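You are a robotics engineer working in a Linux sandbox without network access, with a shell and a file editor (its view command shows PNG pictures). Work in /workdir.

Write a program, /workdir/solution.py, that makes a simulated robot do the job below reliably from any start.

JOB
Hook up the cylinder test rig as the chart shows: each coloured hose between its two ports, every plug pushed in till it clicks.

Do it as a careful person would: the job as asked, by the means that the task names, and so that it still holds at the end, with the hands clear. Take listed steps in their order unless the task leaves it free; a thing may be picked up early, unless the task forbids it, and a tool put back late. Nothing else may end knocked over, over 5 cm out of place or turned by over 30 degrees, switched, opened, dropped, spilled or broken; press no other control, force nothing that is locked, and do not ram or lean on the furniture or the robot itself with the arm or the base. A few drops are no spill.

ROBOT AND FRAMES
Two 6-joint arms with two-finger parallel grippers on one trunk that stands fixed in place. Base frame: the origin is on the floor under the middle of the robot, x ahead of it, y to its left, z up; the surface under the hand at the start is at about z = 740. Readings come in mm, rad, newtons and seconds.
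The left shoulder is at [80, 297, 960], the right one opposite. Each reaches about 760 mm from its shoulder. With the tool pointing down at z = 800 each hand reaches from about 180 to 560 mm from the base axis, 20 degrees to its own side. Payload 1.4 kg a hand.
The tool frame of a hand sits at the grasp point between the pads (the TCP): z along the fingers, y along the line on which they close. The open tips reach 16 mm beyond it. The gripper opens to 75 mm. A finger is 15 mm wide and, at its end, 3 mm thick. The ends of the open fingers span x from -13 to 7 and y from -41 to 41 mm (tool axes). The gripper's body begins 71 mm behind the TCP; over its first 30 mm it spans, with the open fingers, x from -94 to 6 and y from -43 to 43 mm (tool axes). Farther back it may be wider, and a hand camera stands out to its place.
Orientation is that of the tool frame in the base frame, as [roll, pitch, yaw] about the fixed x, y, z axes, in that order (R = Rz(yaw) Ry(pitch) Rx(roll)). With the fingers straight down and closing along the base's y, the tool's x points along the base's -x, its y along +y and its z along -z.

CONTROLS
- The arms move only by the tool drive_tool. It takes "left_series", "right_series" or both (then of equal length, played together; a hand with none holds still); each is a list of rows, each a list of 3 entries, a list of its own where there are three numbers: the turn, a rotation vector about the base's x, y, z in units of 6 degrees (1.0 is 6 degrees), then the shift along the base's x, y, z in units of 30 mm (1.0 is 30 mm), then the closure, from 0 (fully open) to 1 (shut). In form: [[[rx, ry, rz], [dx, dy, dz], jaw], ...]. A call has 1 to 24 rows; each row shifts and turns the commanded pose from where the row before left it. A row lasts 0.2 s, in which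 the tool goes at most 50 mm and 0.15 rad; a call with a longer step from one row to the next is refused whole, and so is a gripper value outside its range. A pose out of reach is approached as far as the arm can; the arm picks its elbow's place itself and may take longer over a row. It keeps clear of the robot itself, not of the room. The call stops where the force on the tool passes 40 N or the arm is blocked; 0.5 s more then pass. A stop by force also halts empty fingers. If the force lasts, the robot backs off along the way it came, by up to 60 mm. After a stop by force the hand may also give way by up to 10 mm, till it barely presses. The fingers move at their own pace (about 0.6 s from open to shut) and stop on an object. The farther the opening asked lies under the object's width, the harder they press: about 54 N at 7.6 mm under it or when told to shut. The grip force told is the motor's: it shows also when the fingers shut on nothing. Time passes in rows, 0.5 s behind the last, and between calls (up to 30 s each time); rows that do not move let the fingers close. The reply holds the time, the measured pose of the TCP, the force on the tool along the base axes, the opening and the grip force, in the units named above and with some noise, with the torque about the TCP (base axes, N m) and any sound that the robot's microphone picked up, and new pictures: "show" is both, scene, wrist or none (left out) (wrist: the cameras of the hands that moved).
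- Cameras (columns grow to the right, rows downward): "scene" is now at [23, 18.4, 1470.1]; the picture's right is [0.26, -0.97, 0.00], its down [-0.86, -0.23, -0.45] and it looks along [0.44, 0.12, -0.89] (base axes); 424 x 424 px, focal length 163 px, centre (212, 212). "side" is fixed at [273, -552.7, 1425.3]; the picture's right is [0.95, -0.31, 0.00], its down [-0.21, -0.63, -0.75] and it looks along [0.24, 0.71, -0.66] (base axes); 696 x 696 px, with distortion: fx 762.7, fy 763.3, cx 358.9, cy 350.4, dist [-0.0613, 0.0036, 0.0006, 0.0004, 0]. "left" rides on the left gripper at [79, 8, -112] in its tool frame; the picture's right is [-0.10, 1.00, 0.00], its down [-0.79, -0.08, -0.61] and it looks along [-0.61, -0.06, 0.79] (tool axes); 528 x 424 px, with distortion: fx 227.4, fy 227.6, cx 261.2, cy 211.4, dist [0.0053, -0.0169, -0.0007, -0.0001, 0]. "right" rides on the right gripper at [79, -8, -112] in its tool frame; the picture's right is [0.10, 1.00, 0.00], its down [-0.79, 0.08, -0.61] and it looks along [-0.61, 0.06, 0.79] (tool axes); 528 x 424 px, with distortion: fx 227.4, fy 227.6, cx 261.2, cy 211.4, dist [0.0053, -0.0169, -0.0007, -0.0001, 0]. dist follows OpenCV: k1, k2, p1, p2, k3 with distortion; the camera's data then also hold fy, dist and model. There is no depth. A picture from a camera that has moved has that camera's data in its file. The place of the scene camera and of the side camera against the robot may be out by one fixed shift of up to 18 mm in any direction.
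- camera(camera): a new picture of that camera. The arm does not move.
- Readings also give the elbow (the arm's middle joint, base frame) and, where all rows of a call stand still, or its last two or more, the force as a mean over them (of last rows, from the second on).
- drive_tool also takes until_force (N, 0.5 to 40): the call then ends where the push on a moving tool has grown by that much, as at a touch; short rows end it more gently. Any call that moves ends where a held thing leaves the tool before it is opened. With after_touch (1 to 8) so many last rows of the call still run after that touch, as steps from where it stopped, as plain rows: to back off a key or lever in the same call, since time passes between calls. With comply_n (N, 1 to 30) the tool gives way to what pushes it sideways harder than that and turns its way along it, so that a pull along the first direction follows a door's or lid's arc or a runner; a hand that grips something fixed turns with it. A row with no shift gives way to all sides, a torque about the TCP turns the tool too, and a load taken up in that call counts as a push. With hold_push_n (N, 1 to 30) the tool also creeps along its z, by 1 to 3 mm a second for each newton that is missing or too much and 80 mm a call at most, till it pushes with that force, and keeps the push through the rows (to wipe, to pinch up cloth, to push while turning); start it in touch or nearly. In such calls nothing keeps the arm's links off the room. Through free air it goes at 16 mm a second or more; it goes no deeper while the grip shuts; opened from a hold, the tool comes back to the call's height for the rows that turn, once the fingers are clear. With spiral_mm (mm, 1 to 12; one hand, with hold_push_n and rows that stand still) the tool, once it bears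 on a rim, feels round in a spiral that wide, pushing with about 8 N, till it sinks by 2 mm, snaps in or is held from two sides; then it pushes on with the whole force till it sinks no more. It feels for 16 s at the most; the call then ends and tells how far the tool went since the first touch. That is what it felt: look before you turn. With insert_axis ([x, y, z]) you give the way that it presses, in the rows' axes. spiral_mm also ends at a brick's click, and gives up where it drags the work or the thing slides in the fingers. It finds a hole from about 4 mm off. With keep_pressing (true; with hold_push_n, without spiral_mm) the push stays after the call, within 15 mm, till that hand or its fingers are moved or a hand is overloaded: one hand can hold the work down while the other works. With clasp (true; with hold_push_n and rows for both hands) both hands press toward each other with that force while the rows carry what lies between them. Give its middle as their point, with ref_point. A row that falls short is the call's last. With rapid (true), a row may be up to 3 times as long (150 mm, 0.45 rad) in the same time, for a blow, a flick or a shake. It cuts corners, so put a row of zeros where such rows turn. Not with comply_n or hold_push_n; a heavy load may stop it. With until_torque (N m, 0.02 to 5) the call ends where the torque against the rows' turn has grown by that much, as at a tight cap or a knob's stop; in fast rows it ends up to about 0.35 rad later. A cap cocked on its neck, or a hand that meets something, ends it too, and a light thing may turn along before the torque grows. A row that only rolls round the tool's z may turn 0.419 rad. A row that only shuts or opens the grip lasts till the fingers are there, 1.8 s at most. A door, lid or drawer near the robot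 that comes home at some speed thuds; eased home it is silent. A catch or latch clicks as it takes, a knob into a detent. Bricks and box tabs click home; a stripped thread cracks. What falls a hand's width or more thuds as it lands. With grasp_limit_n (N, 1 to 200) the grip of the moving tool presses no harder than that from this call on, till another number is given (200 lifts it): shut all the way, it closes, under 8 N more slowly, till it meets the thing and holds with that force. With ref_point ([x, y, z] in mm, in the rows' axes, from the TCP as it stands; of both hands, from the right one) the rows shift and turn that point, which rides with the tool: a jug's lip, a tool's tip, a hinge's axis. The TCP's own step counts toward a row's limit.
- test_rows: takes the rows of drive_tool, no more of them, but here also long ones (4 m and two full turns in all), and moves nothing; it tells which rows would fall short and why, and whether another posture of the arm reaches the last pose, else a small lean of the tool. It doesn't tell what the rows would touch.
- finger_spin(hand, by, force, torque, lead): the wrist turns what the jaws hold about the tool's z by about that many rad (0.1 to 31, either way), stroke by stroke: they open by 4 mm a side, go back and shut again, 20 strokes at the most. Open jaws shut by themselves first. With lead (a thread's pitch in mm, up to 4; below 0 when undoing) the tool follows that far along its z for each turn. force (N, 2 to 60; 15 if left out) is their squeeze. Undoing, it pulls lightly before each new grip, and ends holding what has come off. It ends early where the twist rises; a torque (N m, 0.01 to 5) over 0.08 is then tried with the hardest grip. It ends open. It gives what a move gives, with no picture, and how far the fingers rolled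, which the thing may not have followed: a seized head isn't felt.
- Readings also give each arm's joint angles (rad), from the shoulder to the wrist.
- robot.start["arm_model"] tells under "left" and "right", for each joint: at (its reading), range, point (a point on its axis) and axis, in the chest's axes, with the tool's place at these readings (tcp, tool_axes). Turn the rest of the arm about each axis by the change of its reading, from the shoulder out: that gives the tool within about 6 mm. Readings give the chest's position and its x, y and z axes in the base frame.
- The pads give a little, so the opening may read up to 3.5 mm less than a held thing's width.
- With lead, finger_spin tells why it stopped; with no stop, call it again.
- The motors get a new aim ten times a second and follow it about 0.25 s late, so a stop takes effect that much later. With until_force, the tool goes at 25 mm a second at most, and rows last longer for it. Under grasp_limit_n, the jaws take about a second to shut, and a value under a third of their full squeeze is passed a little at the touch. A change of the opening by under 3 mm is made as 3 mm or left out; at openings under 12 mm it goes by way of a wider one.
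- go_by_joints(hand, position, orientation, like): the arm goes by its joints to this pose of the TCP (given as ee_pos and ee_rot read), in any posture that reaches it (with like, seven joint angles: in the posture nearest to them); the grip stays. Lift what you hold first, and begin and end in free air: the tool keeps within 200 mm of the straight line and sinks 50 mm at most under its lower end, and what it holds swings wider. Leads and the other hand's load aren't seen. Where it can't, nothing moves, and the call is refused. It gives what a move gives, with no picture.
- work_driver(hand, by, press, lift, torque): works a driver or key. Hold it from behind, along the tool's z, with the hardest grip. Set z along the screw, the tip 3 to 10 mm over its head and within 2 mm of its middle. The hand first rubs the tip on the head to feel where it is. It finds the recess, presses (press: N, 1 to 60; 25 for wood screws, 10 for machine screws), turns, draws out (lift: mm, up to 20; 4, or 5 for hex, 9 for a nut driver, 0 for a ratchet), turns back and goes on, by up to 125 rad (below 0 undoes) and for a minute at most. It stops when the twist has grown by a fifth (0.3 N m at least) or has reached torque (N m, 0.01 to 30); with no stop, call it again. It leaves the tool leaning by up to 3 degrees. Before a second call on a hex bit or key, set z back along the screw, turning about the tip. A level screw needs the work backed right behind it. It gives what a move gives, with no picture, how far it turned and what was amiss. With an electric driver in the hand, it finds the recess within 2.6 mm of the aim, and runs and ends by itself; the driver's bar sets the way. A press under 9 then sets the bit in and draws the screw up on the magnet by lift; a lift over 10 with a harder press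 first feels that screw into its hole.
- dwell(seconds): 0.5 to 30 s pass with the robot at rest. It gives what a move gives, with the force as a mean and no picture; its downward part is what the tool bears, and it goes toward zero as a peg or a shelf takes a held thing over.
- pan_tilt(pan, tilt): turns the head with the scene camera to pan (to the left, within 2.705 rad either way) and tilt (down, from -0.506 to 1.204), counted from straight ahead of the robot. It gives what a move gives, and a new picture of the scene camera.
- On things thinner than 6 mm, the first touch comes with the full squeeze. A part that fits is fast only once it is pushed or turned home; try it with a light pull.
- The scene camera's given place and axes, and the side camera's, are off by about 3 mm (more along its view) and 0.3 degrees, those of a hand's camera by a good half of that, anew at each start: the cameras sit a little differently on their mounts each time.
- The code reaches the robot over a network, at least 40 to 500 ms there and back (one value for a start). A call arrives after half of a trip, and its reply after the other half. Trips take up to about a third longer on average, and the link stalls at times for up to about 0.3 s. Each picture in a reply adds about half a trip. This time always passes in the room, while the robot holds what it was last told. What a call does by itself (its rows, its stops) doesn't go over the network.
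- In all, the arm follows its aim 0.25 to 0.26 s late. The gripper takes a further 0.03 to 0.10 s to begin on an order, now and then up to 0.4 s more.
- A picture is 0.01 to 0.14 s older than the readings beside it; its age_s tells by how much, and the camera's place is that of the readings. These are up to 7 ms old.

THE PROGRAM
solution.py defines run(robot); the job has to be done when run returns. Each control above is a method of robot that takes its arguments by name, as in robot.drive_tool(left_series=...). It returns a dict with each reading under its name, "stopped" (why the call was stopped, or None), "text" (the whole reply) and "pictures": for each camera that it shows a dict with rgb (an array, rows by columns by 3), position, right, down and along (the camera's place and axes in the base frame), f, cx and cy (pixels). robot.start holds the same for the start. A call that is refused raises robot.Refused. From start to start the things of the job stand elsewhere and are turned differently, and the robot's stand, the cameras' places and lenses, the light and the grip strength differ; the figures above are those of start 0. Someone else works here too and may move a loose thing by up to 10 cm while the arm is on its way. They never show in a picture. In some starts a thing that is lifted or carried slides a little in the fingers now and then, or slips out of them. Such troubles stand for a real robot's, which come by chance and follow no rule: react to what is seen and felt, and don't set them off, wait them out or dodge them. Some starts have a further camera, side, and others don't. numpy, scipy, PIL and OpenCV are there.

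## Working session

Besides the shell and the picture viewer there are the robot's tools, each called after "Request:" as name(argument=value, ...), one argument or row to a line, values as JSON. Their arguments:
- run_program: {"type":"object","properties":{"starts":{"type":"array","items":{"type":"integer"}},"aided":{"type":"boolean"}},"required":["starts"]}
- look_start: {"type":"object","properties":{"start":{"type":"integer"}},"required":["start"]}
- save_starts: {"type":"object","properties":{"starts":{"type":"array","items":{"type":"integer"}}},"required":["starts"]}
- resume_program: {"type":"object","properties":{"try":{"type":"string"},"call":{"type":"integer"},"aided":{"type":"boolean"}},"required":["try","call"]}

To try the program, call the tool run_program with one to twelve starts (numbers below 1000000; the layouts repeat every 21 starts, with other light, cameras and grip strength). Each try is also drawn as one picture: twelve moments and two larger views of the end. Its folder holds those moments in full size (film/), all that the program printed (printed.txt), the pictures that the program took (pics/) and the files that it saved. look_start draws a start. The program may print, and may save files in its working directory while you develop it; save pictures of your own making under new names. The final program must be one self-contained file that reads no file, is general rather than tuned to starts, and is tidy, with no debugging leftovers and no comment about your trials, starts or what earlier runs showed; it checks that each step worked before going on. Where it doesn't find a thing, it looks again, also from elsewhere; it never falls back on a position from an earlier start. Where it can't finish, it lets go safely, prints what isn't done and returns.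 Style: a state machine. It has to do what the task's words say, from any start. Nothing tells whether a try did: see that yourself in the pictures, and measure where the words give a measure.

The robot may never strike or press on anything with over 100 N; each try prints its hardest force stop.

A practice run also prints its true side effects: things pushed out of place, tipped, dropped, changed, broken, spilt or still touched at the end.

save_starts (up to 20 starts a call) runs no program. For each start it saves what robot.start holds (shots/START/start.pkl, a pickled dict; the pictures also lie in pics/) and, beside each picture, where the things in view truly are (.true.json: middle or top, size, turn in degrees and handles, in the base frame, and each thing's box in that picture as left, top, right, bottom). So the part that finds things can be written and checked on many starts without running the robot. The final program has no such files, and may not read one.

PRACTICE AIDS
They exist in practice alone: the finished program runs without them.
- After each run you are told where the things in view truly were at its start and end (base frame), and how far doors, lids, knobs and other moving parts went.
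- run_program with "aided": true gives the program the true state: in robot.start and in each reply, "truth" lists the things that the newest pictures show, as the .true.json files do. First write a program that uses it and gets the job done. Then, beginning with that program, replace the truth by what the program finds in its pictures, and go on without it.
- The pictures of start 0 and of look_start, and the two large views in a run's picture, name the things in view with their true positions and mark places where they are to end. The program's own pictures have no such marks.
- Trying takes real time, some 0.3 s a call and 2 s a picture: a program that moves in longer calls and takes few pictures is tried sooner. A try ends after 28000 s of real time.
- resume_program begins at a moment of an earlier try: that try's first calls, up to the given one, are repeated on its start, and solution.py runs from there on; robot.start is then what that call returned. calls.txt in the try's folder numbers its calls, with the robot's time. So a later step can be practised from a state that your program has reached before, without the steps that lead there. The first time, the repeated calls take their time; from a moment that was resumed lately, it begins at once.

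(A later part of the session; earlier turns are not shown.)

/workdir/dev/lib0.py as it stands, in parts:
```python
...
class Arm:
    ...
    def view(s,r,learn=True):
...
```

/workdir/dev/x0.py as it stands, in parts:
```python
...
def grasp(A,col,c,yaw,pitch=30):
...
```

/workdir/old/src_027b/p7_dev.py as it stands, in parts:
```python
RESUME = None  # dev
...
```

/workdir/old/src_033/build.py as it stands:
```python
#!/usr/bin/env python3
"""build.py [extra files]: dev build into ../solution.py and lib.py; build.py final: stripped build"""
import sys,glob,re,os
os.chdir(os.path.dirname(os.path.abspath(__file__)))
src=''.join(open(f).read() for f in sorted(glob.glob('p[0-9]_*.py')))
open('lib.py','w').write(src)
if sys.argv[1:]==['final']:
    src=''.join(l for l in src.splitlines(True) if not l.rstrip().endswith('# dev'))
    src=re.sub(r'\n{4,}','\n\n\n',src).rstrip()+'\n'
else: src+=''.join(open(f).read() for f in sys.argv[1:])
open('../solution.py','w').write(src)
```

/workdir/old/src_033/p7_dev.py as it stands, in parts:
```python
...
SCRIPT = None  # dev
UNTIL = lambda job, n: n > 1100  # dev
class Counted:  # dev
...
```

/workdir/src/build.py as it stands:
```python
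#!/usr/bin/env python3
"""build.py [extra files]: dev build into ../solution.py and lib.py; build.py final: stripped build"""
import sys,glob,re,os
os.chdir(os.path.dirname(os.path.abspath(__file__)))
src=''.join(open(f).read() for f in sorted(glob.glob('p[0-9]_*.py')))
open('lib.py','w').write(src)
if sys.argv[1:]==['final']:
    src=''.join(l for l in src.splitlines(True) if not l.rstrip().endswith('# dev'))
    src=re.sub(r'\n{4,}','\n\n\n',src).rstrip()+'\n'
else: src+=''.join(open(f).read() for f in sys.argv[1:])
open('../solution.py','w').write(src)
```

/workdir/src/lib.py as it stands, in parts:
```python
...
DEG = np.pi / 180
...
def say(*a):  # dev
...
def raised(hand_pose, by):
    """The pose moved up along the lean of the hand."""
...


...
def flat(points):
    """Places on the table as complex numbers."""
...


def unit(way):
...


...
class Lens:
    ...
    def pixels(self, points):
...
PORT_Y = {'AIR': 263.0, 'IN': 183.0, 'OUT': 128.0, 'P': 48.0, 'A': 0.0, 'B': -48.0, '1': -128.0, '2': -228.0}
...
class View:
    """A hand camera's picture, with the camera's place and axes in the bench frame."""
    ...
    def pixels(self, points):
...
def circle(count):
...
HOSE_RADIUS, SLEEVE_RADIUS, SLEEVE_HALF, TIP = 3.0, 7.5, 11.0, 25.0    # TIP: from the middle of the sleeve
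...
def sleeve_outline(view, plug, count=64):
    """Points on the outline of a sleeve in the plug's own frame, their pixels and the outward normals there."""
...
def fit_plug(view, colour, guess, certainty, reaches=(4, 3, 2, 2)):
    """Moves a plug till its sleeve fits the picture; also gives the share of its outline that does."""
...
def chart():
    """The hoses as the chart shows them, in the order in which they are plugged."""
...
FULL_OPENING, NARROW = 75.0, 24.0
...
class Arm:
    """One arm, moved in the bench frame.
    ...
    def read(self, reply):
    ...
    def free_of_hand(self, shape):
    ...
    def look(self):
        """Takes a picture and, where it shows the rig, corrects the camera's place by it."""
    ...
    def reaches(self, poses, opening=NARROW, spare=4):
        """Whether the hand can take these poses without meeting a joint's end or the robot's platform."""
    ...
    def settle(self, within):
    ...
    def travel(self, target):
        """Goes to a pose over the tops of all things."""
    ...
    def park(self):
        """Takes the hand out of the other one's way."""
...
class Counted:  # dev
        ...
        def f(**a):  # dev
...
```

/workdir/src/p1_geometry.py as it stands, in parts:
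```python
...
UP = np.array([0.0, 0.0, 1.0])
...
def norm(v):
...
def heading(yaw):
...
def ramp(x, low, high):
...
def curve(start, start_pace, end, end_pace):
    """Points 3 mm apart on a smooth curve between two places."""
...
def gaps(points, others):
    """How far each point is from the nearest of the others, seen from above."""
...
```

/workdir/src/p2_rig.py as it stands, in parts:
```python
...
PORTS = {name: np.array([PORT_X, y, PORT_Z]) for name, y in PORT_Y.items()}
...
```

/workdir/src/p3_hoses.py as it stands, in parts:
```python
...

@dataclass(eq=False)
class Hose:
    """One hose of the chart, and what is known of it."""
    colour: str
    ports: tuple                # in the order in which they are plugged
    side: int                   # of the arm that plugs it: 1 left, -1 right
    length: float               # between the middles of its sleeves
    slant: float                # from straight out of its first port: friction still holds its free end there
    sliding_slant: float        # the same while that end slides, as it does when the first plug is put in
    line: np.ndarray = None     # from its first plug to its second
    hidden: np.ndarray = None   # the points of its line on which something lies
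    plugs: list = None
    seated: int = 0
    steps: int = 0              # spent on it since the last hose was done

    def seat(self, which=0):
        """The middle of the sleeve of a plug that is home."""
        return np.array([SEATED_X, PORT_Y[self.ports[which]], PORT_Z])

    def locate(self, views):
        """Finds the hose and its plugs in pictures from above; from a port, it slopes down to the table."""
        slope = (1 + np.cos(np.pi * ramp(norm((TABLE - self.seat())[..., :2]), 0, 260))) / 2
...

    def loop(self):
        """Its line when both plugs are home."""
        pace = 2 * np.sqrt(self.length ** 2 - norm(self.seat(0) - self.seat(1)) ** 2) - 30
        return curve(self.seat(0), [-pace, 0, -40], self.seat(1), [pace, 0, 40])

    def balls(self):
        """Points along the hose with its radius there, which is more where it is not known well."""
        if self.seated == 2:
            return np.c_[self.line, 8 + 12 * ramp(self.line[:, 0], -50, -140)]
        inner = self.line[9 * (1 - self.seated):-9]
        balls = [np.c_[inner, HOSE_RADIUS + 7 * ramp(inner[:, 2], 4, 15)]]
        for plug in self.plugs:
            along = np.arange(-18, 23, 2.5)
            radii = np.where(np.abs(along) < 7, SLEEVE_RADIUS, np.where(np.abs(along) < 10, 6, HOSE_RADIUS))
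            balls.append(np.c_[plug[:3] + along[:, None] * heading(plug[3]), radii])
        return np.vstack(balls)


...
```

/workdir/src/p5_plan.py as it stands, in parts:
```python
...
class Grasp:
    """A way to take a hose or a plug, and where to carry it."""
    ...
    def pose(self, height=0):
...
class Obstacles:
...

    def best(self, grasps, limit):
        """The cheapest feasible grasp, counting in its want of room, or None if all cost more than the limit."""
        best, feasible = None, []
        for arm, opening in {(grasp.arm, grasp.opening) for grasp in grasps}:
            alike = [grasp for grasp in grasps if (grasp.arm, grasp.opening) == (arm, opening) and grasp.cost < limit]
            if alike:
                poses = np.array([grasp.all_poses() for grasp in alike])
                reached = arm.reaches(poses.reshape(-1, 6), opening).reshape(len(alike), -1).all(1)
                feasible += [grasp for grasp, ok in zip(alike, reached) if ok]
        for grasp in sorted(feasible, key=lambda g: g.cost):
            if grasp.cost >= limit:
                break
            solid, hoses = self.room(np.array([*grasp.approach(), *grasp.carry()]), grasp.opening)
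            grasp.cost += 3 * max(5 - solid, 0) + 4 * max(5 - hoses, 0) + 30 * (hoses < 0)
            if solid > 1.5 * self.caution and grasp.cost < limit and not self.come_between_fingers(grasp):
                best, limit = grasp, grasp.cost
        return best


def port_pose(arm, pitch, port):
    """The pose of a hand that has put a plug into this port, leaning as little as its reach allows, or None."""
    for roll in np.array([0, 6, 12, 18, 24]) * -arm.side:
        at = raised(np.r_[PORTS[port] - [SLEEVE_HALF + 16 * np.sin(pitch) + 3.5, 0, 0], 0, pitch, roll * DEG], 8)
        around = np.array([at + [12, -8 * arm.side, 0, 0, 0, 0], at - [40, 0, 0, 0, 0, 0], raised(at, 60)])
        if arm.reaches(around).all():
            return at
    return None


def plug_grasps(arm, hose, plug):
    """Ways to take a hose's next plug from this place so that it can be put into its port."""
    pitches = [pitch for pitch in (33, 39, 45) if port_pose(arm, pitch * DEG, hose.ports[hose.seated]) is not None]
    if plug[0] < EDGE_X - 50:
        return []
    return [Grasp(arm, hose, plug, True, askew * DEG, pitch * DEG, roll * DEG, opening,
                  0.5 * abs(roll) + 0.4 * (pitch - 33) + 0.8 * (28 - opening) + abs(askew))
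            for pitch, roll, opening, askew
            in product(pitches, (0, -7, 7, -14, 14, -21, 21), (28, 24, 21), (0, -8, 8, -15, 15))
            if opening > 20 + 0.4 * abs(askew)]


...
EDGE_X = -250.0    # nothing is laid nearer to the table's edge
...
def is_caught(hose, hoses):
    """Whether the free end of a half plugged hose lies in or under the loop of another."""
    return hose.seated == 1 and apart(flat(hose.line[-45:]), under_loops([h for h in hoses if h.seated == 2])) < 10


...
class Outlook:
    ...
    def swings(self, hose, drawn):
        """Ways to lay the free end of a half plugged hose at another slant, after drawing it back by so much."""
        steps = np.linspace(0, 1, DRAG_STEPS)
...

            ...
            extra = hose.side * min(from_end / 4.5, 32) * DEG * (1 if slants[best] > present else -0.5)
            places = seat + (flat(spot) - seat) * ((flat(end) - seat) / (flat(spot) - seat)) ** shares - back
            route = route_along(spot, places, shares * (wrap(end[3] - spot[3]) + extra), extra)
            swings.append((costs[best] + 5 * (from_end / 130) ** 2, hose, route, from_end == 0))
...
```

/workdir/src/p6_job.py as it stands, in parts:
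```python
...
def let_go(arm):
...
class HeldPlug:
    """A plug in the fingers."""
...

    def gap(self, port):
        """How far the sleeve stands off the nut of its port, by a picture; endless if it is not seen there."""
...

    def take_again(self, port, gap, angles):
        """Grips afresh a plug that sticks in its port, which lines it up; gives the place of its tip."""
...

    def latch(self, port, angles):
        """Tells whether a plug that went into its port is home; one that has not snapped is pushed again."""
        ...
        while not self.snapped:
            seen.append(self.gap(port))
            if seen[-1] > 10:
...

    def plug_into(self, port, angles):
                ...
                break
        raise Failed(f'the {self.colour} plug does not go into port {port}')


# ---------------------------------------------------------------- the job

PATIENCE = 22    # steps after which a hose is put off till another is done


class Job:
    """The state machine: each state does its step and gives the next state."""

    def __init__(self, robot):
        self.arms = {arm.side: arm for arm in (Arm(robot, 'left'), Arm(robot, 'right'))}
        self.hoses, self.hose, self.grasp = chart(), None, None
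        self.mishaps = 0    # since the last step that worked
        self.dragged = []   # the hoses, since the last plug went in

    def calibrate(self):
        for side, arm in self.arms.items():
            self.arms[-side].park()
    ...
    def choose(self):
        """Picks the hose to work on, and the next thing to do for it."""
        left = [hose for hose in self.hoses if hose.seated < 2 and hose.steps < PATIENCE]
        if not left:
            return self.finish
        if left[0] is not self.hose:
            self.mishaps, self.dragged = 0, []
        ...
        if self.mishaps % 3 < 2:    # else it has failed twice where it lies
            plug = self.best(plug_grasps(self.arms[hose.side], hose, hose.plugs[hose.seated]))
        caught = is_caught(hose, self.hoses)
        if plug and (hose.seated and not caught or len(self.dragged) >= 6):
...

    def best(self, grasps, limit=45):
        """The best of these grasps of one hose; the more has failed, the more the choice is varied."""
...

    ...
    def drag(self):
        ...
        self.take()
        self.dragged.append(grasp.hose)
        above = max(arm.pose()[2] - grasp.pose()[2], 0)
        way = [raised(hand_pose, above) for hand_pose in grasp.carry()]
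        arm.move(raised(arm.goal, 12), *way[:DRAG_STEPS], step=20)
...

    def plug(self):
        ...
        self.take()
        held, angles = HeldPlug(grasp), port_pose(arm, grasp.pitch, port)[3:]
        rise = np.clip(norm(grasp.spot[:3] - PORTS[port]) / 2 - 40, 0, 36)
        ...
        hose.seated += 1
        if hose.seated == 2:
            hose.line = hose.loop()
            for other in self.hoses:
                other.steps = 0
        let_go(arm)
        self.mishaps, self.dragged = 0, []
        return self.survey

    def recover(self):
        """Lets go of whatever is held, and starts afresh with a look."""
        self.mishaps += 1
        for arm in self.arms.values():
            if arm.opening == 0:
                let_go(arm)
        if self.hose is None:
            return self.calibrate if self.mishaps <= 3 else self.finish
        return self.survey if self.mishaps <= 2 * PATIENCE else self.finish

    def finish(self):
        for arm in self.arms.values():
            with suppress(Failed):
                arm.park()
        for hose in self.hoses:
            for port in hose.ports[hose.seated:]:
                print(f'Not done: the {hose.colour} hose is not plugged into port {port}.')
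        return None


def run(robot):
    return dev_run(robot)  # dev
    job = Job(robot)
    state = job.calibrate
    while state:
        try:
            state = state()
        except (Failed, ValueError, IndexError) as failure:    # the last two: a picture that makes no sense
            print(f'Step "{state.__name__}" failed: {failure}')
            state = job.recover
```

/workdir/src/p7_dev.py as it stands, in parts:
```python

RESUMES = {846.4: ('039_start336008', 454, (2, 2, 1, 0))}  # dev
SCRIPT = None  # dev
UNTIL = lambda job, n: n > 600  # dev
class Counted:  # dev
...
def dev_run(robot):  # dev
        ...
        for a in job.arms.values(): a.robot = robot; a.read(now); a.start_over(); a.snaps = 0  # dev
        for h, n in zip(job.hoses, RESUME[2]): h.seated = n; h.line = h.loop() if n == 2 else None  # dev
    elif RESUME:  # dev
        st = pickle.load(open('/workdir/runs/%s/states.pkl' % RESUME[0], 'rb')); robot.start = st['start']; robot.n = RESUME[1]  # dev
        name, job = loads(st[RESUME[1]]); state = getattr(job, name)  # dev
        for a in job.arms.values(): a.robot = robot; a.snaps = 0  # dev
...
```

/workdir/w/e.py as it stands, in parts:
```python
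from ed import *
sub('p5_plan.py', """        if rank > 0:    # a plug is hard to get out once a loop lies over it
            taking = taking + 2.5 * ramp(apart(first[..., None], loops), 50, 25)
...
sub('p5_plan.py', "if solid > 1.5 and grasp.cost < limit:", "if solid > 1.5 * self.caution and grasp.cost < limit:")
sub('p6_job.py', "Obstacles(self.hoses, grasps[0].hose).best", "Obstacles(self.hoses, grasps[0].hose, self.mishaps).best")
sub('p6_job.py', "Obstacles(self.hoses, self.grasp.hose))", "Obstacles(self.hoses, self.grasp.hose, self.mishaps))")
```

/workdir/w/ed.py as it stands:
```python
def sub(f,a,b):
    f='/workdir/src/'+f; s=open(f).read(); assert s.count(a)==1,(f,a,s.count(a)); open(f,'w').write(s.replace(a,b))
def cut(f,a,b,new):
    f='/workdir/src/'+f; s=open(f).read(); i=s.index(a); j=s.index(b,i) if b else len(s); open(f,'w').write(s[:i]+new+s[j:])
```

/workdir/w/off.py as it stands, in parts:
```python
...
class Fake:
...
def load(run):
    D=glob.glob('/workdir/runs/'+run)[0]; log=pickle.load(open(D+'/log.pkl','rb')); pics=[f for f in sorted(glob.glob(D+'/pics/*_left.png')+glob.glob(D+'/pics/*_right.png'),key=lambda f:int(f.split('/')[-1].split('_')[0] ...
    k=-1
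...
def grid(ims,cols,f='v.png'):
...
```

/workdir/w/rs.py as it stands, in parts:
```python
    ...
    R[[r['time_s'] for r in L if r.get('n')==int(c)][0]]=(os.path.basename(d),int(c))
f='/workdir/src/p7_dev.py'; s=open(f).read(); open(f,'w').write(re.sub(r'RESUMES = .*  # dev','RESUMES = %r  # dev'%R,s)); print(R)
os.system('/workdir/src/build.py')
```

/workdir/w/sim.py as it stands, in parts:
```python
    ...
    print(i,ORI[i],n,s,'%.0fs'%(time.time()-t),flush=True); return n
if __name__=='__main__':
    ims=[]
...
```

```bash
cd /workdir/w; cat > gp.py <<'E'
from off import *; import os
lib.say=lambda *a:None
H={h.colour:h for h in chart()}
def gap(view,colour,port):
    seat=PORTS[port]-[SLEEVE_HALF,0,0]
    certainty = np.diag(np.array([6.0, 0.8, 0.8, 0.02, 0.02]) ** -2)
    fits = [fit_plug(view, colour, np.r_[seat - [off, 0, 0], 0, 0], certainty,(3,2,2)) for off in (0, 5)]
    plug, quality = max(fits, key=lambda fit: fit[1])
    return seat[0]-plug[0],quality
R={}
for run in sys.argv[1:]:
  for D in sorted(glob.glob('/workdir/runs/%s*'%run)):
    arms,V=load(os.path.basename(D))
    idx=[i for i,v in enumerate(V) if 'survey' in v.reply]
    i=idx[-1]; out=[]
    for c,s,l,pl in V[i].reply['survey']:
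        for p in H[c].ports[:s]:
            v=[v for v in V[i-1:i+1] if v.arm.side==H[c].side][0]
            out.append('%s %4.1f(%.2f)'%(p,*gap(v,c,p)))
    print(os.path.basename(D)[-3:],*out,sep=' ')
E
timeout 550 python3 gp.py 031; sed -n 1,75p ../src/p2_rig.py | cut -c1-160
```

```text
193 1  1.5(0.40) B  9.7(0.26) OUT  1.0(0.60) P  8.7(0.37) 2  7.4(0.38) A -1.2(0.34) AIR  1.8(0.35) IN  0.0(0.00)
196 1  0.4(0.42) B  6.0(0.03) OUT -0.3(0.63) P 10.9(0.30) 2 -1.3(0.49) A -0.9(0.39) AIR -0.8(0.35) IN -1.5(0.02)
197 1  1.0(0.44) B  7.6(0.22) OUT  1.1(0.52) P  1.0(0.26) 2 -0.2(0.48) A -1.7(0.46) AIR  0.6(0.40) IN  0.0(0.00)
202 1 -0.1(0.39) B  4.9(0.09) OUT  0.7(0.61) P  2.1(0.44) 2 -1.3(0.43) A -1.2(0.36) AIR -0.5(0.33) IN -0.7(0.27)
207 1  0.5(0.32) B  8.4(0.13) OUT -0.1(0.38) P  1.2(0.24) 2 -1.4(0.48) A -1.1(0.37) AIR -1.1(0.30) IN  0.0(0.00)
208 1 -0.3(0.44) B  8.6(0.25) OUT  1.1(0.68) P  0.8(0.29) 2 -1.1(0.51) A -1.5(0.43) AIR -0.0(0.33) IN  0.0(0.00)
209 1 -1.0(0.48) B  6.4(0.05) OUT  2.1(0.49) P  0.9(0.28) 2  7.0(0.29) A -1.6(0.45) AIR -0.7(0.27) IN  0.0(0.00)
214 1  0.2(0.41) B  8.3(0.05) OUT -0.1(0.60) P  0.7(0.13) 2  0.9(0.35) A -1.3(0.50) AIR  0.1(0.36) IN  0.0(0.00)
217 1 -0.3(0.40) B  9.1(0.16) OUT -0.0(0.69) P  1.2(0.26) 2 -0.3(0.45) A -1.5(0.45) AIR -0.5(0.32) IN  0.0(0.00)
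218 1  0.2(0.40) B  8.5(0.07) OUT  0.0(0.30) P  0.8(0.26) 2 -0.4(0.59) A -1.4(0.39) AIR -1.1(0.30) IN  0.0(0.00)
223 1 -0.6(0.46) B  7.7(0.15) OUT  1.6(0.43) P  0.6(0.22) 2 -0.0(0.50) A -0.8(0.44) AIR -0.7(0.30) IN -1.2(0.32)
230 1 -0.7(0.46) B  7.5(0.21) OUT  0.2(0.54) P  1.3(0.28) 2 -0.6(0.55) A -0.8(0.46) AIR  0.3(0.33) IN  0.0(0.00)

# ---------------------------------------------------------------- the rig, and a camera's place before it

PORT_Y = {'AIR': 263.0, 'IN': 183.0, 'OUT': 128.0, 'P': 48.0, 'A': 0.0, 'B': -48.0, '1': -128.0, '2': -228.0}
PORT_X, PORT_Z = -11.2, 40.0
PORTS = {name: np.array([PORT_X, y, PORT_Z]) for name, y in PORT_Y.items()}
PORT_ROW = np.array(list(PORTS.values()))
BLOCKS = np.array([[[-6.5, -282, 0], [83, 299.5, 6]],       # plate
                   [[0, 244, 6], [44, 282.5, 72]],          # supply
                   [[0, 108.5, 6], [50, 202.5, 72]],        # regulator
                   [[0, -69.5, 6], [40.5, 69.5, 72]],       # valve
                   [[0, -142, 6], [56, -114, 72]],          # the cylinder's two ends
                   [[0, -242, 6], [56, -214, 72]]])
ROUND_PARTS = np.array([[[4, -215, 12], [52, -141, 68]],    # barrel
                        [[5, 112, 73], [45, 195, 120]],     # gauge and knob
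                        [[3, 12, 73], [38, 66, 96]]])       # solenoid


class View:
    """A hand camera's picture, with the camera's place and axes in the bench frame."""

    def __init__(self, rgb, lens, place, axes, free):
        self.rgb, self.lens, self.place, self.axes = rgb.astype(np.float32), lens, place, axes
        self.soft = cv2.GaussianBlur(np.sqrt(self.rgb + 4) / 4, (0, 0), 0.6)
        self.free = free    # 1 where the hand itself hides nothing
        self.colours = colour_maps(self.rgb)

    def pixels(self, points):
        return self.lens.pixels((points - self.place) @ self.axes)

    def rays(self, pixels):
        return self.lens.rays(pixels) @ self.axes.T

    def shows(self, points):
        """1 for points that are in the picture and not behind the hand."""
        local = (points - self.place) @ self.axes
        ahead = (local[..., 2] > 30) & (np.abs(local[..., :2]).max(-1) < 1.35 * local[..., 2])
        return ahead * sample(self.free, self.lens.pixels(local))


def rig_edges(eye):
    """Points on the edges of the rig's blocks that are seen from this place, and their directions."""
    points, directions = [], []
    for box in BLOCKS:
        for a in range(3):
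            i, j = (a + 1) % 3, (a + 2) % 3
            for end_i, end_j in ((0, 0), (0, 1), (1, 0), (1, 1)):
                low, high = sorted([(eye[i] - box[end_i, i]) * (2 * end_i - 1),
                                    (eye[j] - box[end_j, j]) * (2 * end_j - 1)])
                if high < 8 or -4 < low < 25:
                    continue
                along = np.arange(box[0, a] + 3, box[1, a] - 2.9, 10 if box[1, a] - box[0, a] > 300 else 5)
                edge = np.zeros((len(along), 3))
                edge[:, a], edge[:, i], edge[:, j] = along, box[end_i, i], box[end_j, j]
                points.append(edge)
                directions.append(np.tile(np.eye(3)[a], (len(along), 1)))
    points, directions = np.vstack(points), np.vstack(directions)
    sight = np.where(np.abs(eye - points) < 1e-6, 1e-6, eye - points)
    seen = np.ones(len(points), bool)
    for box in np.vstack([BLOCKS, ROUND_PARTS]):
        t0, t1 = (box[0] + 0.5 - points) / sight, (box[1] - 0.5 - points) / sight
        seen &= np.maximum(np.minimum(t0, t1).max(1), 0) >= np.maximum(t0, t1).min(1)
    return points[seen], directions[seen]


def edge_normals(view, points, directions):
    pixels = view.pixels(points)
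    along = view.pixels(points + directions) - pixels
    return pixels, along[:, ::-1] * [1, -1] / (norm(along)[:, None] + 1e-9), norm(along)


def find_rig_edges(view, reach):
    """Edge points of the rig, the pixels at which they are found, and the edges' normals there."""
    points, directions = rig_edges(view.place)
    pixels, normals, lengths = edge_normals(view, points, directions)
```

```bash
cd /workdir/w; grep -n "def curve" -A8 ../src/p1_geometry.py; grep -n "curve(" ../src/p[1-6]*.py | cut -c1-120; grep -n "def ramp" -A4 ../src/p1_geometry.py; sed -n 1,22p ../src/p1_geometry.py; tail -4 ../runs/034_start441020/calls.txt
```

```text
100:def curve(start, start_pace, end, end_pace):
101-    """Points 3 mm apart on a smooth curve between two places."""
102-    return resample(CubicHermiteSpline([0, 1], [start, end], [start_pace, end_pace])(np.linspace(0, 1, 80)), 3.0)
103-
104-
105-def gaps(points, others):
106-    """How far each point is from the nearest of the others, seen from above."""
107-    return cKDTree(others[:, :2]).query(points[..., :2])[0]
108-
../src/p1_geometry.py:100:def curve(start, start_pace, end, end_pace):
../src/p3_hoses.py:247:        return curve(self.seat(0), [-pace, 0, -40], self.seat(1), [pace, 0, 40])
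67:def ramp(x, low, high):
68-    return np.clip((x - low) / (high - low), 0, 1)
69-
70-
71-def pose(x, y, z, yaw=0, pitch=30, roll=0):
"""Hooks up the cylinder test rig: four hoses, eight plugs, each pushed in till it snaps.

All planning is done in the bench frame, in mm: X points into the rig from the faces of its
blocks, Y to the left from port A, Z up from the table. A hand's pose is (x, y, z, yaw, pitch,
roll): its heading, how far the fingers point ahead, and how far it leans to its right.
"""
import pickle  # dev
from contextlib import suppress
from dataclasses import dataclass
from itertools import combinations, product

import cv2
import numpy as np
from scipy.interpolate import CubicHermiteSpline
from scipy.sparse import coo_matrix
from scipy.sparse.csgraph import dijkstra
from scipy.spatial import cKDTree
from scipy.spatial.transform import Rotation

DEG = np.pi / 180
UP = np.array([0.0, 0.0, 1.0])
LOG = []  # dev
665 1384.2 s drive_tool
666 1385.5 s drive_tool
667 1388.8 s drive_tool
668 1391.4 s drive_tool
```

```bash
cd /workdir/w; python3 - <<'E'
from ed import *
cut('p1_geometry.py','def curve(','def gaps(','')
sub('p1_geometry.py','from scipy.interpolate import CubicHermiteSpline\n','')
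cut('p3_hoses.py','    def loop(self):','    def balls(self):','''    def loop(self):
        """Its line when both plugs are home: a U that sags toward its tip."""
        share = ramp(np.arange(0, self.length, 3.0), 20, self.length - 20)
        bends = np.pi * share - np.linspace(-1, 1, 200)[:, None] * np.sin(2 * np.pi * share)
        lines = self.seat() - 3.0 * np.cumsum(heading(self.side * bends), 1)
        return lines[norm(lines[:, -1] - self.seat(1)).argmin()] - 10 * np.sin(np.pi * share)[:, None] * UP

''')
E
../src/build.py; timeout 550 python3 lp.py 031_start19 031_start21
```

```text
[[ -25.2  -43.2  -61.2  -79.1  -97.1 -115.  -132.  -146.1 -154.1 -153.8 -145.4 -131.2 -114.1  -96.1  -78.1  -60.2  -42.2  -24.2]
 [ 128.   128.   128.5  129.8  130.6  129.1  123.4  112.3   96.3   78.5   62.8   52.    46.5   45.2   46.1   47.3   47.8   47.8]
 [  40.    40.    38.1   36.1   34.3   32.7   31.4   30.5   30.1   30.    30.5   31.3   32.5   34.1   35.9   37.9   40.    40. ]]
031_start193 | g 1.1 (0, 4, -8) | y 1.6 (0, 0, 4) | b 1.6 (6, 16, -20) | r 1.0 (-2, 10, 16)
031_start196 | g 1.1 (2, 4, -12) | y 1.8 (2, 10, 0) | b 1.6 (6, 16, -20) | r 1.0 (6, 0, -4)
031_start197 | g 1.2 (2, 4, -12) | y 1.9 (2, 10, 0) | b 1.4 (2, -12, -4) | r 1.0 (8, -8, -8)
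031_start214 | g 1.1 (0, 4, -8) | y 1.7 (4, 8, -4) | b 1.6 (6, 16, -20) | r 1.0 (6, 12, -4)
031_start217 | g 1.2 (2, 4, -12) | y 1.9 (2, 10, 0) | b 1.6 (6, 16, -20) | r 1.4 (4, 12, -4)
031_start218 | g 1.1 (0, 2, -8) | y 1.6 (4, -6, 0) | b 1.6 (6, 16, -20) | r 1.0 (6, 14, -4)
```

```bash
cd /workdir/w; python3 - <<'E'
from ed import *
sub('p3_hoses.py',"8 + 12 * ramp(self.line[:, 0], -50, -140)","7 + 6 * ramp(self.line[:, 0], -50, -140)")
sub('p3_hoses.py',"# spent on it since the last hose was done","# spent on it since the last plug went in")
sub('p3_hoses.py','''

@dataclass(eq=False)
class Hose:''','''

def gap_at(view, colour, port):
    """How far a sleeve stands off the nut of its port; endless if it is not seen there."""
    seat = PORTS[port] - [SLEEVE_HALF, 0, 0]
    certainty = np.diag(np.array([6.0, 0.8, 0.4, 0.02, 0.02]) ** -2)
    fits = [fit_plug(view, colour, np.r_[seat - [off, 0, 0], 0, 0], certainty) for off in (0, 5, 10)]
    plug, quality = max(fits, key=lambda fit: fit[1])
    say('   gap', port, '%.1f' % (seat - plug[:3])[0], plug[1:3] - seat[1:], 'q %.2f' % quality, 'all', np.array([[seat[0] - p[0], 10 * q] for p, q in fits]).ravel(), 'drift', view.drift)  # dev
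    return seat[0] - plug[0] if quality > 0.22 else np.inf


@dataclass(eq=False)
class Hose:''')
sub('p5_plan.py',"if h.seated == 2])) < 10","if h.seated == 2])) < 13")
sub('p5_plan.py',"""            places = seat + (flat(spot) - seat) * ((flat(end) - seat) / (flat(spot) - seat)) ** shares - back
""","""            reach = (flat(spot) - seat) * ((flat(end) - seat) / (flat(spot) - seat)) ** shares
            slack = from_end / 18 * ramp(steps, 0, 0.4)    # so that the seated plug is not tugged
            places = seat + reach - slack * unit(reach) - back
""")
cut('p6_job.py',"    def gap(self, port):","    def take_again(","")
sub('p6_job.py',"seen.append(self.gap(port))","seen.append(gap_at(self.arm.look(), self.colour, port))")
sub('p6_job.py',"PATIENCE = 22    # steps after which a hose is put off till another is done","""PATIENCE = 16    # steps without a plug going in, after which the next hose gets its turn
TURNS = 3
LOOSE = 1.8      # the gap from which a plug is pushed home again""")
sub('p6_job.py',"""        self.dragged = []   # the hoses, since the last plug went in
""","""        self.dragged = []   # the hoses, since the last plug went in
        self.doubtful = []  # the hoses and ports whose plugs may have been tugged
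        self.loose = set()  # those among them that would not go home again
""")
cut('p6_job.py',"        left = [hose for hose in self.hoses if hose.seated < 2 and hose.steps < PATIENCE]","        if left[0] is not","""        left = sorted((hose for hose in self.hoses if hose.seated < 2), key=lambda hose: hose.steps // PATIENCE)
        if not left or left[0].steps >= TURNS * PATIENCE:
            return self.finish
""")
sub('p6_job.py',"""            plug = self.best(plug_grasps(self.arms[hose.side], hose, hose.plugs[hose.seated]))
""","""            limit = 45 + 12 * max(len(self.dragged) - 3, 0)
            plug = self.best(plug_grasps(self.arms[hose.side], hose, hose.plugs[hose.seated]), limit)
""")
sub('p6_job.py',"def best(self, grasps, limit=45):","def best(self, grasps, limit):")
sub('p6_job.py',"""        self.dragged.append(grasp.hose)
""","""        self.dragged.append(grasp.hose)
        self.doubt(grasp.hose)
""")
sub('p6_job.py',"""        self.mishaps = 0
        return self.survey
""","""        self.mishaps = 0
        return self.inspect
""")
cut('p6_job.py',"""        if hose.seated == 2:
            hose.line = hose.loop()""","    def recover(",'''        if hose.seated == 2:
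            hose.line = hose.loop()
        for other in self.hoses:
            other.steps = 0
        if all(other.seated == 2 for other in self.hoses):
            self.doubt(*self.hoses)
        let_go(arm)
        self.mishaps, self.dragged = 0, []
        return self.inspect

    def doubt(self, *hoses):
        self.doubtful += [(hose, port) for hose in hoses for port in hose.ports[:hose.seated]]
        self.doubtful.sort(key=lambda entry: PORT_Y[entry[1]])

    def inspect(self):
        """Looks closely at a plug that may have been tugged, and pushes it home again if it stands off."""
        if not self.doubtful:
            return self.survey
        hose, port = self.doubtful.pop()
        arm, seen = self.arms[hose.side], []
        self.arms[-hose.side].park()
        arm.opening = FULL_OPENING
        for x, pitch in ((-50, 5), (-65, 12), (-40, 5)):
            arm.travel(pose(x, PORT_Y[port], 90, 0, pitch))
            seen.append(gap_at(arm.look(), hose.colour, port))
            if seen[-1] < LOOSE:
                self.loose.discard((hose, port))
                return self.inspect
        self.loose.add((hose, port))
        if min(seen) < 10:
            if push_again(arm, hose, port):
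                self.loose.remove((hose, port))
        elif port == hose.ports[hose.seated - 1]:    # it has come out
            self.loose.remove((hose, port))
            hose.seated -= 1
        return self.inspect

''')
sub('p6_job.py',"        return self.survey if self.mishaps <= 2 * PATIENCE else self.finish","        return self.inspect if self.mishaps <= TURNS * PATIENCE + 3 else self.finish")
sub('p6_job.py',"""into port {port}.')
        return None""","""into port {port}.')
        for hose, port in self.loose:
            print(f'Not done: the {hose.colour} plug is not home in port {port}.')
        return None""")
sub('p6_job.py',"""does not go into port {port}')

""","""does not go into port {port}')


def push_again(arm, hose, port):
    \"\"\"Takes a plug that stands off its port and pushes it; tells whether it is home then.\"\"\"
    seat = np.r_[PORTS[port] - [SLEEVE_HALF, 0, 0], 0, 0]
    pitch, at = next(iter(port_poses(arm, port).items()))
    arm.opening = 32
    arm.travel(raised(at, 24) - [4, 0, 0, 0, 0, 0])
    arm.settle(1.5)
    home = HeldPlug(Grasp(arm, hose, seat, True, 0, pitch, 0, NARROW, 0)).latch(port, at[3:])
    let_go(arm)
    return home

""")
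cut('p5_plan.py',"def port_pose(","    if plug[0] < EDGE_X",'''def port_poses(arm, port):
    """For each pitch that allows it, the pose of a hand that has put a plug into this port, leaning the least."""
    poses = {}
    for pitch, roll in product(np.array([33, 39, 45]) * DEG, np.array([0, 6, 12, 18, 24]) * DEG * -arm.side):
        at = raised(np.r_[PORTS[port] - [SLEEVE_HALF + 16 * np.sin(pitch) + 3.5, 0, 0], 0, pitch, roll], 8)
        around = np.array([at + [12, -8 * arm.side, 0, 0, 0, 0], at - [40, 0, 0, 0, 0, 0], raised(at, 60)])
        if pitch not in poses and arm.reaches(around).all():
            poses[pitch] = at
    return poses


def plug_grasps(arm, hose, plug):
    """Ways to take a hose's next plug from this place so that it can be put into its port."""
''')
cut('p5_plan.py',"    return [Grasp(arm, hose, plug, True, askew","            if opening > 20",'''    return [Grasp(arm, hose, plug, True, askew * DEG, pitch, roll * DEG, opening,
                  0.5 * abs(roll) + 0.4 * (pitch / DEG - 33) + 0.8 * (28 - opening) + abs(askew))
            for pitch, roll, opening, askew in product(port_poses(arm, hose.ports[hose.seated]),
                                                       (0, -7, 7, -14, 14, -21, 21), (28, 24, 21), (0, -8, 8, -15, 15))
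''')
sub('p6_job.py',"port_pose(arm, grasp.pitch, port)[3:]","port_poses(arm, port)[grasp.pitch][3:]")
sub('p7_dev.py',"{846.4: ('039_start336008', 454, (2, 2, 1, 0))}","{846.4: ('039_start336008', 454, (2, 2, 1, 0)), 1391.4: ('039_start441020', 668, (2, 2, 2, 2)), 555.0: ('039_start441020', 264, (2, 1, 0, 0))}")
sub('p7_dev.py',"n > 600  # dev","n > 1100  # dev")
sub('p7_dev.py',"""h.line = h.loop() if n == 2 else None  # dev
""","""h.line = h.loop() if n == 2 else None  # dev
        job.doubtful, job.loose = [], set()  # dev
        if min(RESUME[2]) == 2: job.doubt(*job.hoses); state = job.inspect  # dev
""")
E
../src/build.py; python3 -c "import sys; sys.path.insert(0,'/workdir/src'); import lib"
```

```text
(no output)
```

Request:
resume_program(
  try="034_start441020",
  call=668,
)

```text
start 441020: the program ran to its end; ended at 1873 s after 226 calls; force stops 2, the hardest at 48 N; side effects: none; picture: runs/041_start441020/film.png
truly, at the start (base frame, mm): red air hose middle [239.0, 44.0, 744.0]; red hose plug middle [203.0, 196.0, 747.0], turned 15.0 degrees; red hose plug middle [265.0, -109.0, 747.0], turned -171.0 degrees; yellow air hose middle [391.0, -49.0, 744.0]; yellow hose plug middle [383.0, 106.0, 747.0], turned 3.0 degrees; yellow hose plug middle [399.0, -205.0, 747.0], turned -178.0 degrees; green air hose middle [237.0, -28.0, 746.0]; green hose plug middle [230.0, 128.0, 748.0], turned 21.0 degrees; green hose plug middle [251.0, -183.0, 748.0], turned -173.0 degrees; blue air hose middle [296.0, -59.0, 744.0]; blue hose plug middle [344.0, 157.0, 747.0], turned -15.0 degrees; blue hose plug middle [248.0, -275.0, 747.0], turned -14.0 degrees; steel tyre middle [353.0, -420.0, 752.0], turned -90.0 degrees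; teal mailer right inner wall middle [283.0, 356.0, 741.0], turned to 0.0 degrees (shut 90.0, open 0.0); teal mailer right wall top middle [283.0, 385.0, 741.0], turned to 0.0 degrees (shut 90.0, open 0.0); flanged inner race middle [298.0, -500.0, 758.0], turned -90.0 degrees
truly, at the end (base frame, mm): red air hose middle [335.0, 175.0, 774.0]; red hose plug middle [419.0, 210.0, 782.0], turned -93.0 degrees; red hose plug middle [419.0, 130.0, 782.0], turned 85.0 degrees; yellow air hose middle [339.0, 35.0, 773.0]; yellow hose plug middle [419.0, 75.0, 782.0], turned -91.0 degrees; yellow hose plug middle [419.0, -5.0, 782.0], turned -90.0 degrees; green air hose middle [336.0, -136.0, 769.0]; green hose plug middle [419.0, -101.0, 782.0], turned 91.0 degrees; green hose plug middle [418.0, -181.0, 782.0], turned -85.0 degrees; blue air hose middle [315.0, -162.0, 763.0]; blue hose plug middle [419.0, -53.0, 782.0], turned 93.0 degrees; blue hose plug middle [417.0, -281.0, 782.0], turned -84.0 degrees; flanged inner race middle [298.0, -500.0, 758.0], turned -90.0 degrees; teal mailer middle [283.0, 535.0, 741.0], turned -90.0 degrees; teal mailer back wall middle [366.0, 535.0, 741.0], turned to -0.0 degrees (shut 90.0, open 0.0); brass cage middle [398.0, -505.0, 749.0], turned -80.0 degrees
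truly, parts that move: teal mailer right inner wall turns from 90 (shut) to 0 (open) degrees: 0 at the start, 0 to 0 on the way, 0 at the end; teal mailer right wall top turns from 90 (shut) to 0 (open) degrees: 0 at the start, 0 to 0 on the way, 0 at the end; teal mailer back wall turns from 90 (shut) to 0 (open) degrees: -0 at the start, -0 to -0 on the way, -0 at the end; teal mailer front wall turns from 90 (shut) to 0 (open) degrees: 0 at the start, 0 to 0 on the way, 0 at the end; teal mailer left outer wall turns from 90 (shut) to 0 (open) degrees: -0 at the start, -0 to -0 on the way, -0 at the end; teal mailer right outer wall turns from 90 (shut) to 0 (open) degrees: -0 at the start, -0 to -0 on the way, -0 at the end; teal mailer right back ear turns from 90 (shut) to 0 (open) degrees: 0 at the start, 0 to 0 on the way, 0 at the end
```

```bash
cd /workdir/w; grep -E "gap|press|regrip|FAILED|SHORT" ../runs/041*/out.txt | cut -c1-170
```

```text
   gap AIR -1.2 [0.2 0. ] q 0.41 all [-1.2  3.9 -1.2  4.1  7.8  1.7] drift [ 0.1  0.  -0.2]
   gap IN 0.0 [0. 0.] q 0.00 all [ 0.  0.  5.  0. 10.  0.] drift [0.2 0.6 0.2]
   gap IN 0.0 [0. 0.] q 0.00 all [ 0.  0.  5.  0. 10.  0.] drift [0.4 0.5 0.4]
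   gap IN 0.0 [0. 0.] q 0.00 all [ 0.  0.  5.  0. 10.  0.] drift [-0.5  0.9  0.4]
   gap OUT 3.8 [0.1 0.1] q 0.77 all [3.8 7.7 3.8 7.7 3.8 7.6] drift [ 0.5  0.6 -0.5]
   gap OUT 4.0 [0.2 0. ] q 0.76 all [4.  7.6 4.  7.6 4.1 7.6] drift [ 0.2  0.2 -0.6]
   gap OUT 4.0 [0.2 0. ] q 0.77 all [3.9 7.7 4.  7.7 4.1 7.5] drift [-0.1  0.1 -0.7]
   gap OUT 4.0 [-0.   0.1] q 0.77 all [3.8 7.7 3.9 7.7 4.  7.7] drift [ 0.2  0.6 -0.2]
   regrip 13.9 [-0.  -1.  -1.6] F [-2.3  1.5  1.7]
   press 5 depth 9.5 tip [1.7 1.3 0.9] [-0.5 32.5  0.1] F [-7.2  2.2  1.6] rel [0. 0.]
   press 10 depth 9.7 tip [2.8 2.  1.6] [-0.1 33.   0.4] F [-10.2   1.4   2. ] rel [1.1 0.8]
   press 14 depth 10.9 tip [4.  2.2 1.8] [ 0.3 33.2  0.3] F [-10.2   0.1  -1.1] rel [1.8 1.8]
   press 18.5 depth 14.6 tip [8.6 3.6 2.9] [-0.8 34.4  0.4] F [-13.4  -4.1   0.9] rel [1.9 1.3]
   press 20.0 depth 12.8 tip [9.3 3.  2.7] [ 0.1 31.9  0.9] F [-21.3   1.9   1.4] rel [-0.1  1.7]
   press 21.5 depth 14.4 tip [9.1 3.3 3.1] [ 2.1 34.1  0.8] F [-15.6  -1.5   5. ] rel [0.8 2.4]
   press 23.0 depth 14.6 tip [9.6 3.1 4.1] [ 1.2 35.9  0.2] F [-16.4  -2.1   2.9] rel [0.1 4.9]
   press 24.5 depth 13.6 tip [10.9  3.   4.7] [-0.6 34.7  0.2] F [-24.4   0.7  -1.1] rel [-1.   6.4]
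   press 26.0 depth 14.2 tip [11.3  2.8  4.6] [ 0.5 32.4  0.8] F [-23.6   2.5  -7.7] rel [-0.6  5.8]
   press 27.5 depth 15.2 tip [10.5  3.5  4.1] [ 2.2 33.6  0.8] F [-17.8  -0.9   0.4] rel [0.6 2. ]
   press 29.0 depth 14.6 tip [11.   3.5  4.5] [ 1.4 35.9  0.4] F [-20.9  -2.    5.5] rel [0.2 2.1]
   press 30.5 depth 13.1 tip [12.2  4.1  5. ] [-0.2 35.1  0.2] F [-30.5   0.    2.8] rel [-0.8  4.9]
   press 32.0 depth 13.6 tip [12.4  3.5  5.1] [ 0.7 32.6  0.8] F [-29.3   2.9  -5.4] rel [-0.8  6.3]
   press 0 depth 13.6 tip [4.2 1.2 0.5] [-0.2 33.   1. ] F [-1.8  0.7  4.5] rel [0. 0.]
   gap OUT -0.3 [-0.1 -0.1] q 0.40 all [-0.3  3.8 -0.3  4.   0.7  3.5] drift [-0.5 -0.5 -0.2]
   regrip 13.3 [ 0.5 -0.9  1.9] F [ 0.9 -0.3 -0.2]
   press 5 depth 11.9 tip [2.1 2.4 0.6] [ 0.2 33.6  0.3] F [-2.1  0.  -0.9] rel [-0. -0.]
   press 10 depth 11.3 tip [3.2 2.4 1. ] [ 0.5 33.6  0.2] F [-7.8  2.1 -2.1] rel [ 0.  -0.5]
   press 14 depth 12.3 tip [4.  3.4 1.6] [ 0.6 33.6  0.1] F [-7.2 -3.2 -0.4] rel [ 1.1 -1.5]
   press 18.5 depth 11.6 tip [5.  3.5 1.7] [-0.5 34.  -0. ] F [-13.1  -3.    2.6] rel [-0.5 -1.7]
   press 20.0 depth 10.5 tip [5.6 2.9 1.9] [ 0.5 31.9 -0.2] F [-18.5   2.9  -0. ] rel [-2.1 -0.4]
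   press 21.5 depth 12.2 tip [5.4 3.  2.4] [ 2.1 33.8  0.1] F [-12.4  -0.6   1.8] rel [-0.6 -0.4]
   press 23.0 depth 11.9 tip [5.7 3.1 2.9] [ 1.1 36.  -0.7] F [-14.5  -1.2   2.2] rel [-0.9  0.5]
   press 24.5 depth 11.1 tip [7.  3.2 3.4] [-0.5 34.8 -0.5] F [-21.1   0.7  -0.5] rel [-1.5  1.6]
   press 26.0 depth 11.5 tip [7.1 3.1 3.4] [ 0.9 32.5 -0.3] F [-20.5   2.4  -5.3] rel [-1.2  1.4]
   press 27.5 depth 13.0 tip [6.4 3.3 3.4] [ 2.6 33.7 -0.2] F [-13.   -0.8  -3.3] rel [ 0.  -1.3]
   press 29.0 depth 11.8 tip [7.1 4.1 3.3] [ 1.5 36.1 -0.6] F [-19.2  -3.    4.3] rel [-0.3 -2.9]
   press 30.5 depth 11.0 tip [7.7 3.4 3.7] [-0.1 34.7 -0.6] F [-24.3   1.2   0. ] rel [-1.8 -0.8]
   press 32.0 depth 11.4 tip [8.3 3.3 3.9] [ 0.9 32.4 -0.4] F [-24.6   3.8  -4.2] rel [-1.2 -0.7]
   press 0 depth 11.4 tip [0.7 0.9 0.3] [-0.  33.1 -0.8] F [ 0.8 -1.1 -0.1] rel [ 0. -0.]
   gap OUT -1.5 [ 0.  -0.1] q 0.48 all [-1.5  4.8 -1.   4.7 -0.5  4.6] drift [-0.2 -0.1 -0.7]
   gap P 0.0 [0. 0.] q 0.00 all [ 0.  0.  5.  0. 10.  0.] drift [ 0.3  1.  -0.8]
   gap P 0.0 [0. 0.] q 0.00 all [ 0.  0.  5.  0. 10.  0.] drift [-0.2  0.1 -0.1]
   gap P 0.0 [0. 0.] q 0.00 all [ 0.  0.  5.  0. 10.  0.] drift [ 0.5  0.9 -0.1]
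   gap A -0.5 [0. 0.] q 0.58 all [-0.5  5.8 -0.4  5.7  8.8  2.4] drift [-0.  -0.9 -0.1]
   gap B 0.6 [ 0.3 -0. ] q 0.66 all [0.6 6.6 0.6 6.6 7.2 3.1] drift [-0.  -0.3  0.1]
   gap 1 1.1 [-0.6 -0. ] q 0.56 all [1.1 5.5 1.1 5.6 7.7 3. ] drift [ 0.  -0.1  0.2]
   gap 2 1.6 [-0.2 -0. ] q 0.66 all [-0.4  5.8  1.6  6.6  7.4  3.2] drift [0.2 0.3 0.4]
   gap OUT -0.0 [ 0.2 -0. ] q 0.76 all [-0.   7.6 -0.   7.5  7.3  4. ] drift [ 0.3  0.  -0.5]
   press 5 depth 3.8 tip [ 5.2  0.4 -0.3] [ 2.5 32.7 -1.3] F [-4.7  1.6  1.3] rel [0. 0.]
   press 10 depth 7.9 tip [10.7  1.1  0.6] [ 1.1 33.6 -0.2] F [-9.2  1.3 -0.3] rel [0.8 0.7]
   press 14 depth 8.2 tip [12.6  2.3  0.6] [ 0.9 33.6  0.3] F [-14.7  -1.1   1.9] rel [1.5 0.5]
   press 15.5 depth 9.4 tip [14.   2.4  0.7] [-1.  33.5  0.5] F [-15.3  -5.    5.5] rel [0.9 1.5]
   press 17.0 depth 10.4 tip [16.3  1.5  1.6] [-0.1 31.6  0.5] F [-19.4   3.3  -0.7] rel [-1.6  4.2]
   press 18.5 depth 11.7 tip [16.   1.8  1.5] [ 2.1 32.7  0.3] F [-14.3  -1.4   0.9] rel [0.1 3.9]
   press 20.0 depth 11.5 tip [16.5  1.8  2.4] [ 1.2 35.5 -0.4] F [-16.4  -2.8   6. ] rel [-0.7  4.3]
   press 21.5 depth 10.7 tip [18.1  1.6  3.1] [-0.5 34.4 -0.2] F [-24.6   2.5  -0.8] rel [-2.   7.3]
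   press 23.0 depth 15.1 tip [21.6  1.8  3.3] [ 0.6 32.7  0.3] F [-21.6   4.   -5.4] rel [-0.8  6.9] heard: snap
   press 0 depth 14.1 tip [15.2  0.4 -0.8] [ 0.1 32.6  0.5] F [-3.6 -1.2  8.7] rel [0. 0.]
FAILED the red hose is not where it was
   gap AIR -0.9 [-0.3  0. ] q 0.31 all [-0.9  3.1  1.1  2.8 10.   1.2] drift [-0.2 -0.7 -0.4]
   press 5 depth 4.2 tip [ 5.4 -0.1  0.3] [ 2.2 32.6 -1.1] F [-4.1 -1.8 -0.8] rel [0. 0.]
   press 10 depth 6.3 tip [ 7.8 -0.2  1.1] [ 0.5 33.4 -0.6] F [-5.2 -1.6 -1.3] rel [-0.9 -0.4]
   press 14 depth 8.8 tip [12.  -0.4  1.1] [ 0.8 34.  -0.7] F [-10.5   1.8  -1.9] rel [-1.7 -1.1]
   press 15.5 depth 9.0 tip [13.2  0.3  1. ] [-1.2 33.7 -0.4] F [-14.   -1.1   4.7] rel [-0.8 -2. ]
   press 17.0 depth 10.0 tip [14.8 -0.1  1.8] [ 0.2 31.4 -0.1] F [-16.    1.   -1.9] rel [-1.4  0.3]
   press 18.5 depth 11.4 tip [14.9 -0.1  1.6] [ 2.2 33.  -0.2] F [-11.7  -0.8   2.4] rel [-0.9 -0.6]
   press 20.0 depth 10.5 tip [15.7 -0.   1.8] [ 1.  35.6 -0.7] F [-17.2  -1.2  10.1] rel [-1.3  0.6]
   press 21.5 depth 11.3 tip [17.4 -0.3  3.1] [-1.  34.3 -0.8] F [-20.5   0.3  -2.4] rel [-1.9  5.7]
   press 23.0 depth 15.7 tip [21.  -0.8  3.5] [ 0.3 32.6 -0.5] F [-17.5   3.3  -9.4] rel [-1.7  4.4] heard: snap
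   press 0 depth 14.6 tip [15.3 -0.6 -0.6] [-0.2 32.8  0. ] F [-2.2 -0.7  6.8] rel [-0. -0.]
   gap AIR -1.0 [ 0.4 -0. ] q 0.33 all [-1.   3.3  0.7  2.8  8.   1.7] drift [ 0.3 -0.5 -0.5]
   gap IN -1.1 [-0.2 -0. ] q 0.61 all [-1.1  6.1  0.7  4.8  7.6  3.5] drift [-0.4 -0.5  0.1]
   gap OUT 0.1 [0.4 0. ] q 0.71 all [0.1 7.  0.1 7.1 6.7 4. ] drift [ 0.1  0.3 -0.4]
   gap P 0.6 [-0.2  0. ] q 0.66 all [0.6 6.6 0.9 6.3 1.5 6.3] drift [-0.   0.4 -0.3]
   gap A -0.3 [-0.1  0. ] q 0.63 all [-0.3  6.2 -0.3  6.3 10.3  2.5] drift [-0.6 -0.7 -0.4]
   gap B 0.6 [ 0.2 -0. ] q 0.68 all [0.6 6.8 0.6 6.8 3.6 4. ] drift [-0.6  0.  -0.2]
   gap 1 1.2 [-0.7 -0. ] q 0.58 all [-0.8  5.5  1.2  5.8  7.7  3.4] drift [ 0.  -0.5  0.1]
   gap 2 1.6 [ 0.3 -0. ] q 0.66 all [1.5 6.4 1.6 6.6 8.6 3. ] drift [ 0.6  0.  -0.3]
```

```bash
cd /workdir/w; cat > iv.py <<'E'
from off import *; import os
D=glob.glob('/workdir/runs/%s*'%sys.argv[1])[0]; log=pickle.load(open(D+'/log.pkl','rb')); arms={h:Arm(Fake(log[0]),h) for h in ('left','right')}
pics=sorted((f for f in glob.glob(D+'/pics/*_left.png')+glob.glob(D+'/pics/*_right.png') if not os.path.basename(f).startswith('000')),key=lambda f:int(f.split('/')[-1].split('_')[0]))
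R=[r for r in log[1:] if 'shot' in r]; pics=pics[-len(R):]; ims=[]; lib.say=lambda *a:None
COL={p:h.colour for h in chart() for p in h.ports}; OUT=[]
for r,f in zip(R,pics):
    d=r.get('view')
    if not d or r[d['h']+'_width']<60 or d['tcp'][2]>100 or d['tcp'][0]<-75: continue
    a=arms[d['h']]; a.read(r); a.fit=d['fit']; rgb=cv2.imread(f)[...,::-1].copy(); v=View(rgb,a.lens,d['place'],d['axes'],a.free_of_hand(rgb.shape[:2])); v.drift=0
    port=min(PORT_Y,key=lambda p:abs(PORT_Y[p]-d['tcp'][1])); OUT.append((v,port))
    c=v.pixels(PORTS[port]-[11,0,0]).astype(int); k=4; im=cv2.resize(rgb[c[1]-35:c[1]+35,c[0]-25:c[0]+25,::-1],None,fx=k,fy=k,interpolation=cv2.INTER_CUBIC)
    for p in sleeve_outline(v,np.r_[PORTS[port]-[11,0,0],0,0],24)[1]: cv2.circle(im,tuple(((p-c+[25.5,35.5])*k).astype(int).tolist()),1,(255,255,255),-1)
    cv2.putText(im,'%s %.1f'%(port,gap_at(v,COL[port],port)),(3,14),0,.5,(255,255,255)); ims.append(im)
if __name__=='__main__': grid(ims[int(sys.argv[2]):] if len(sys.argv)>2 else ims,8)
E
python3 iv.py 041
```

```text
(no output)
```

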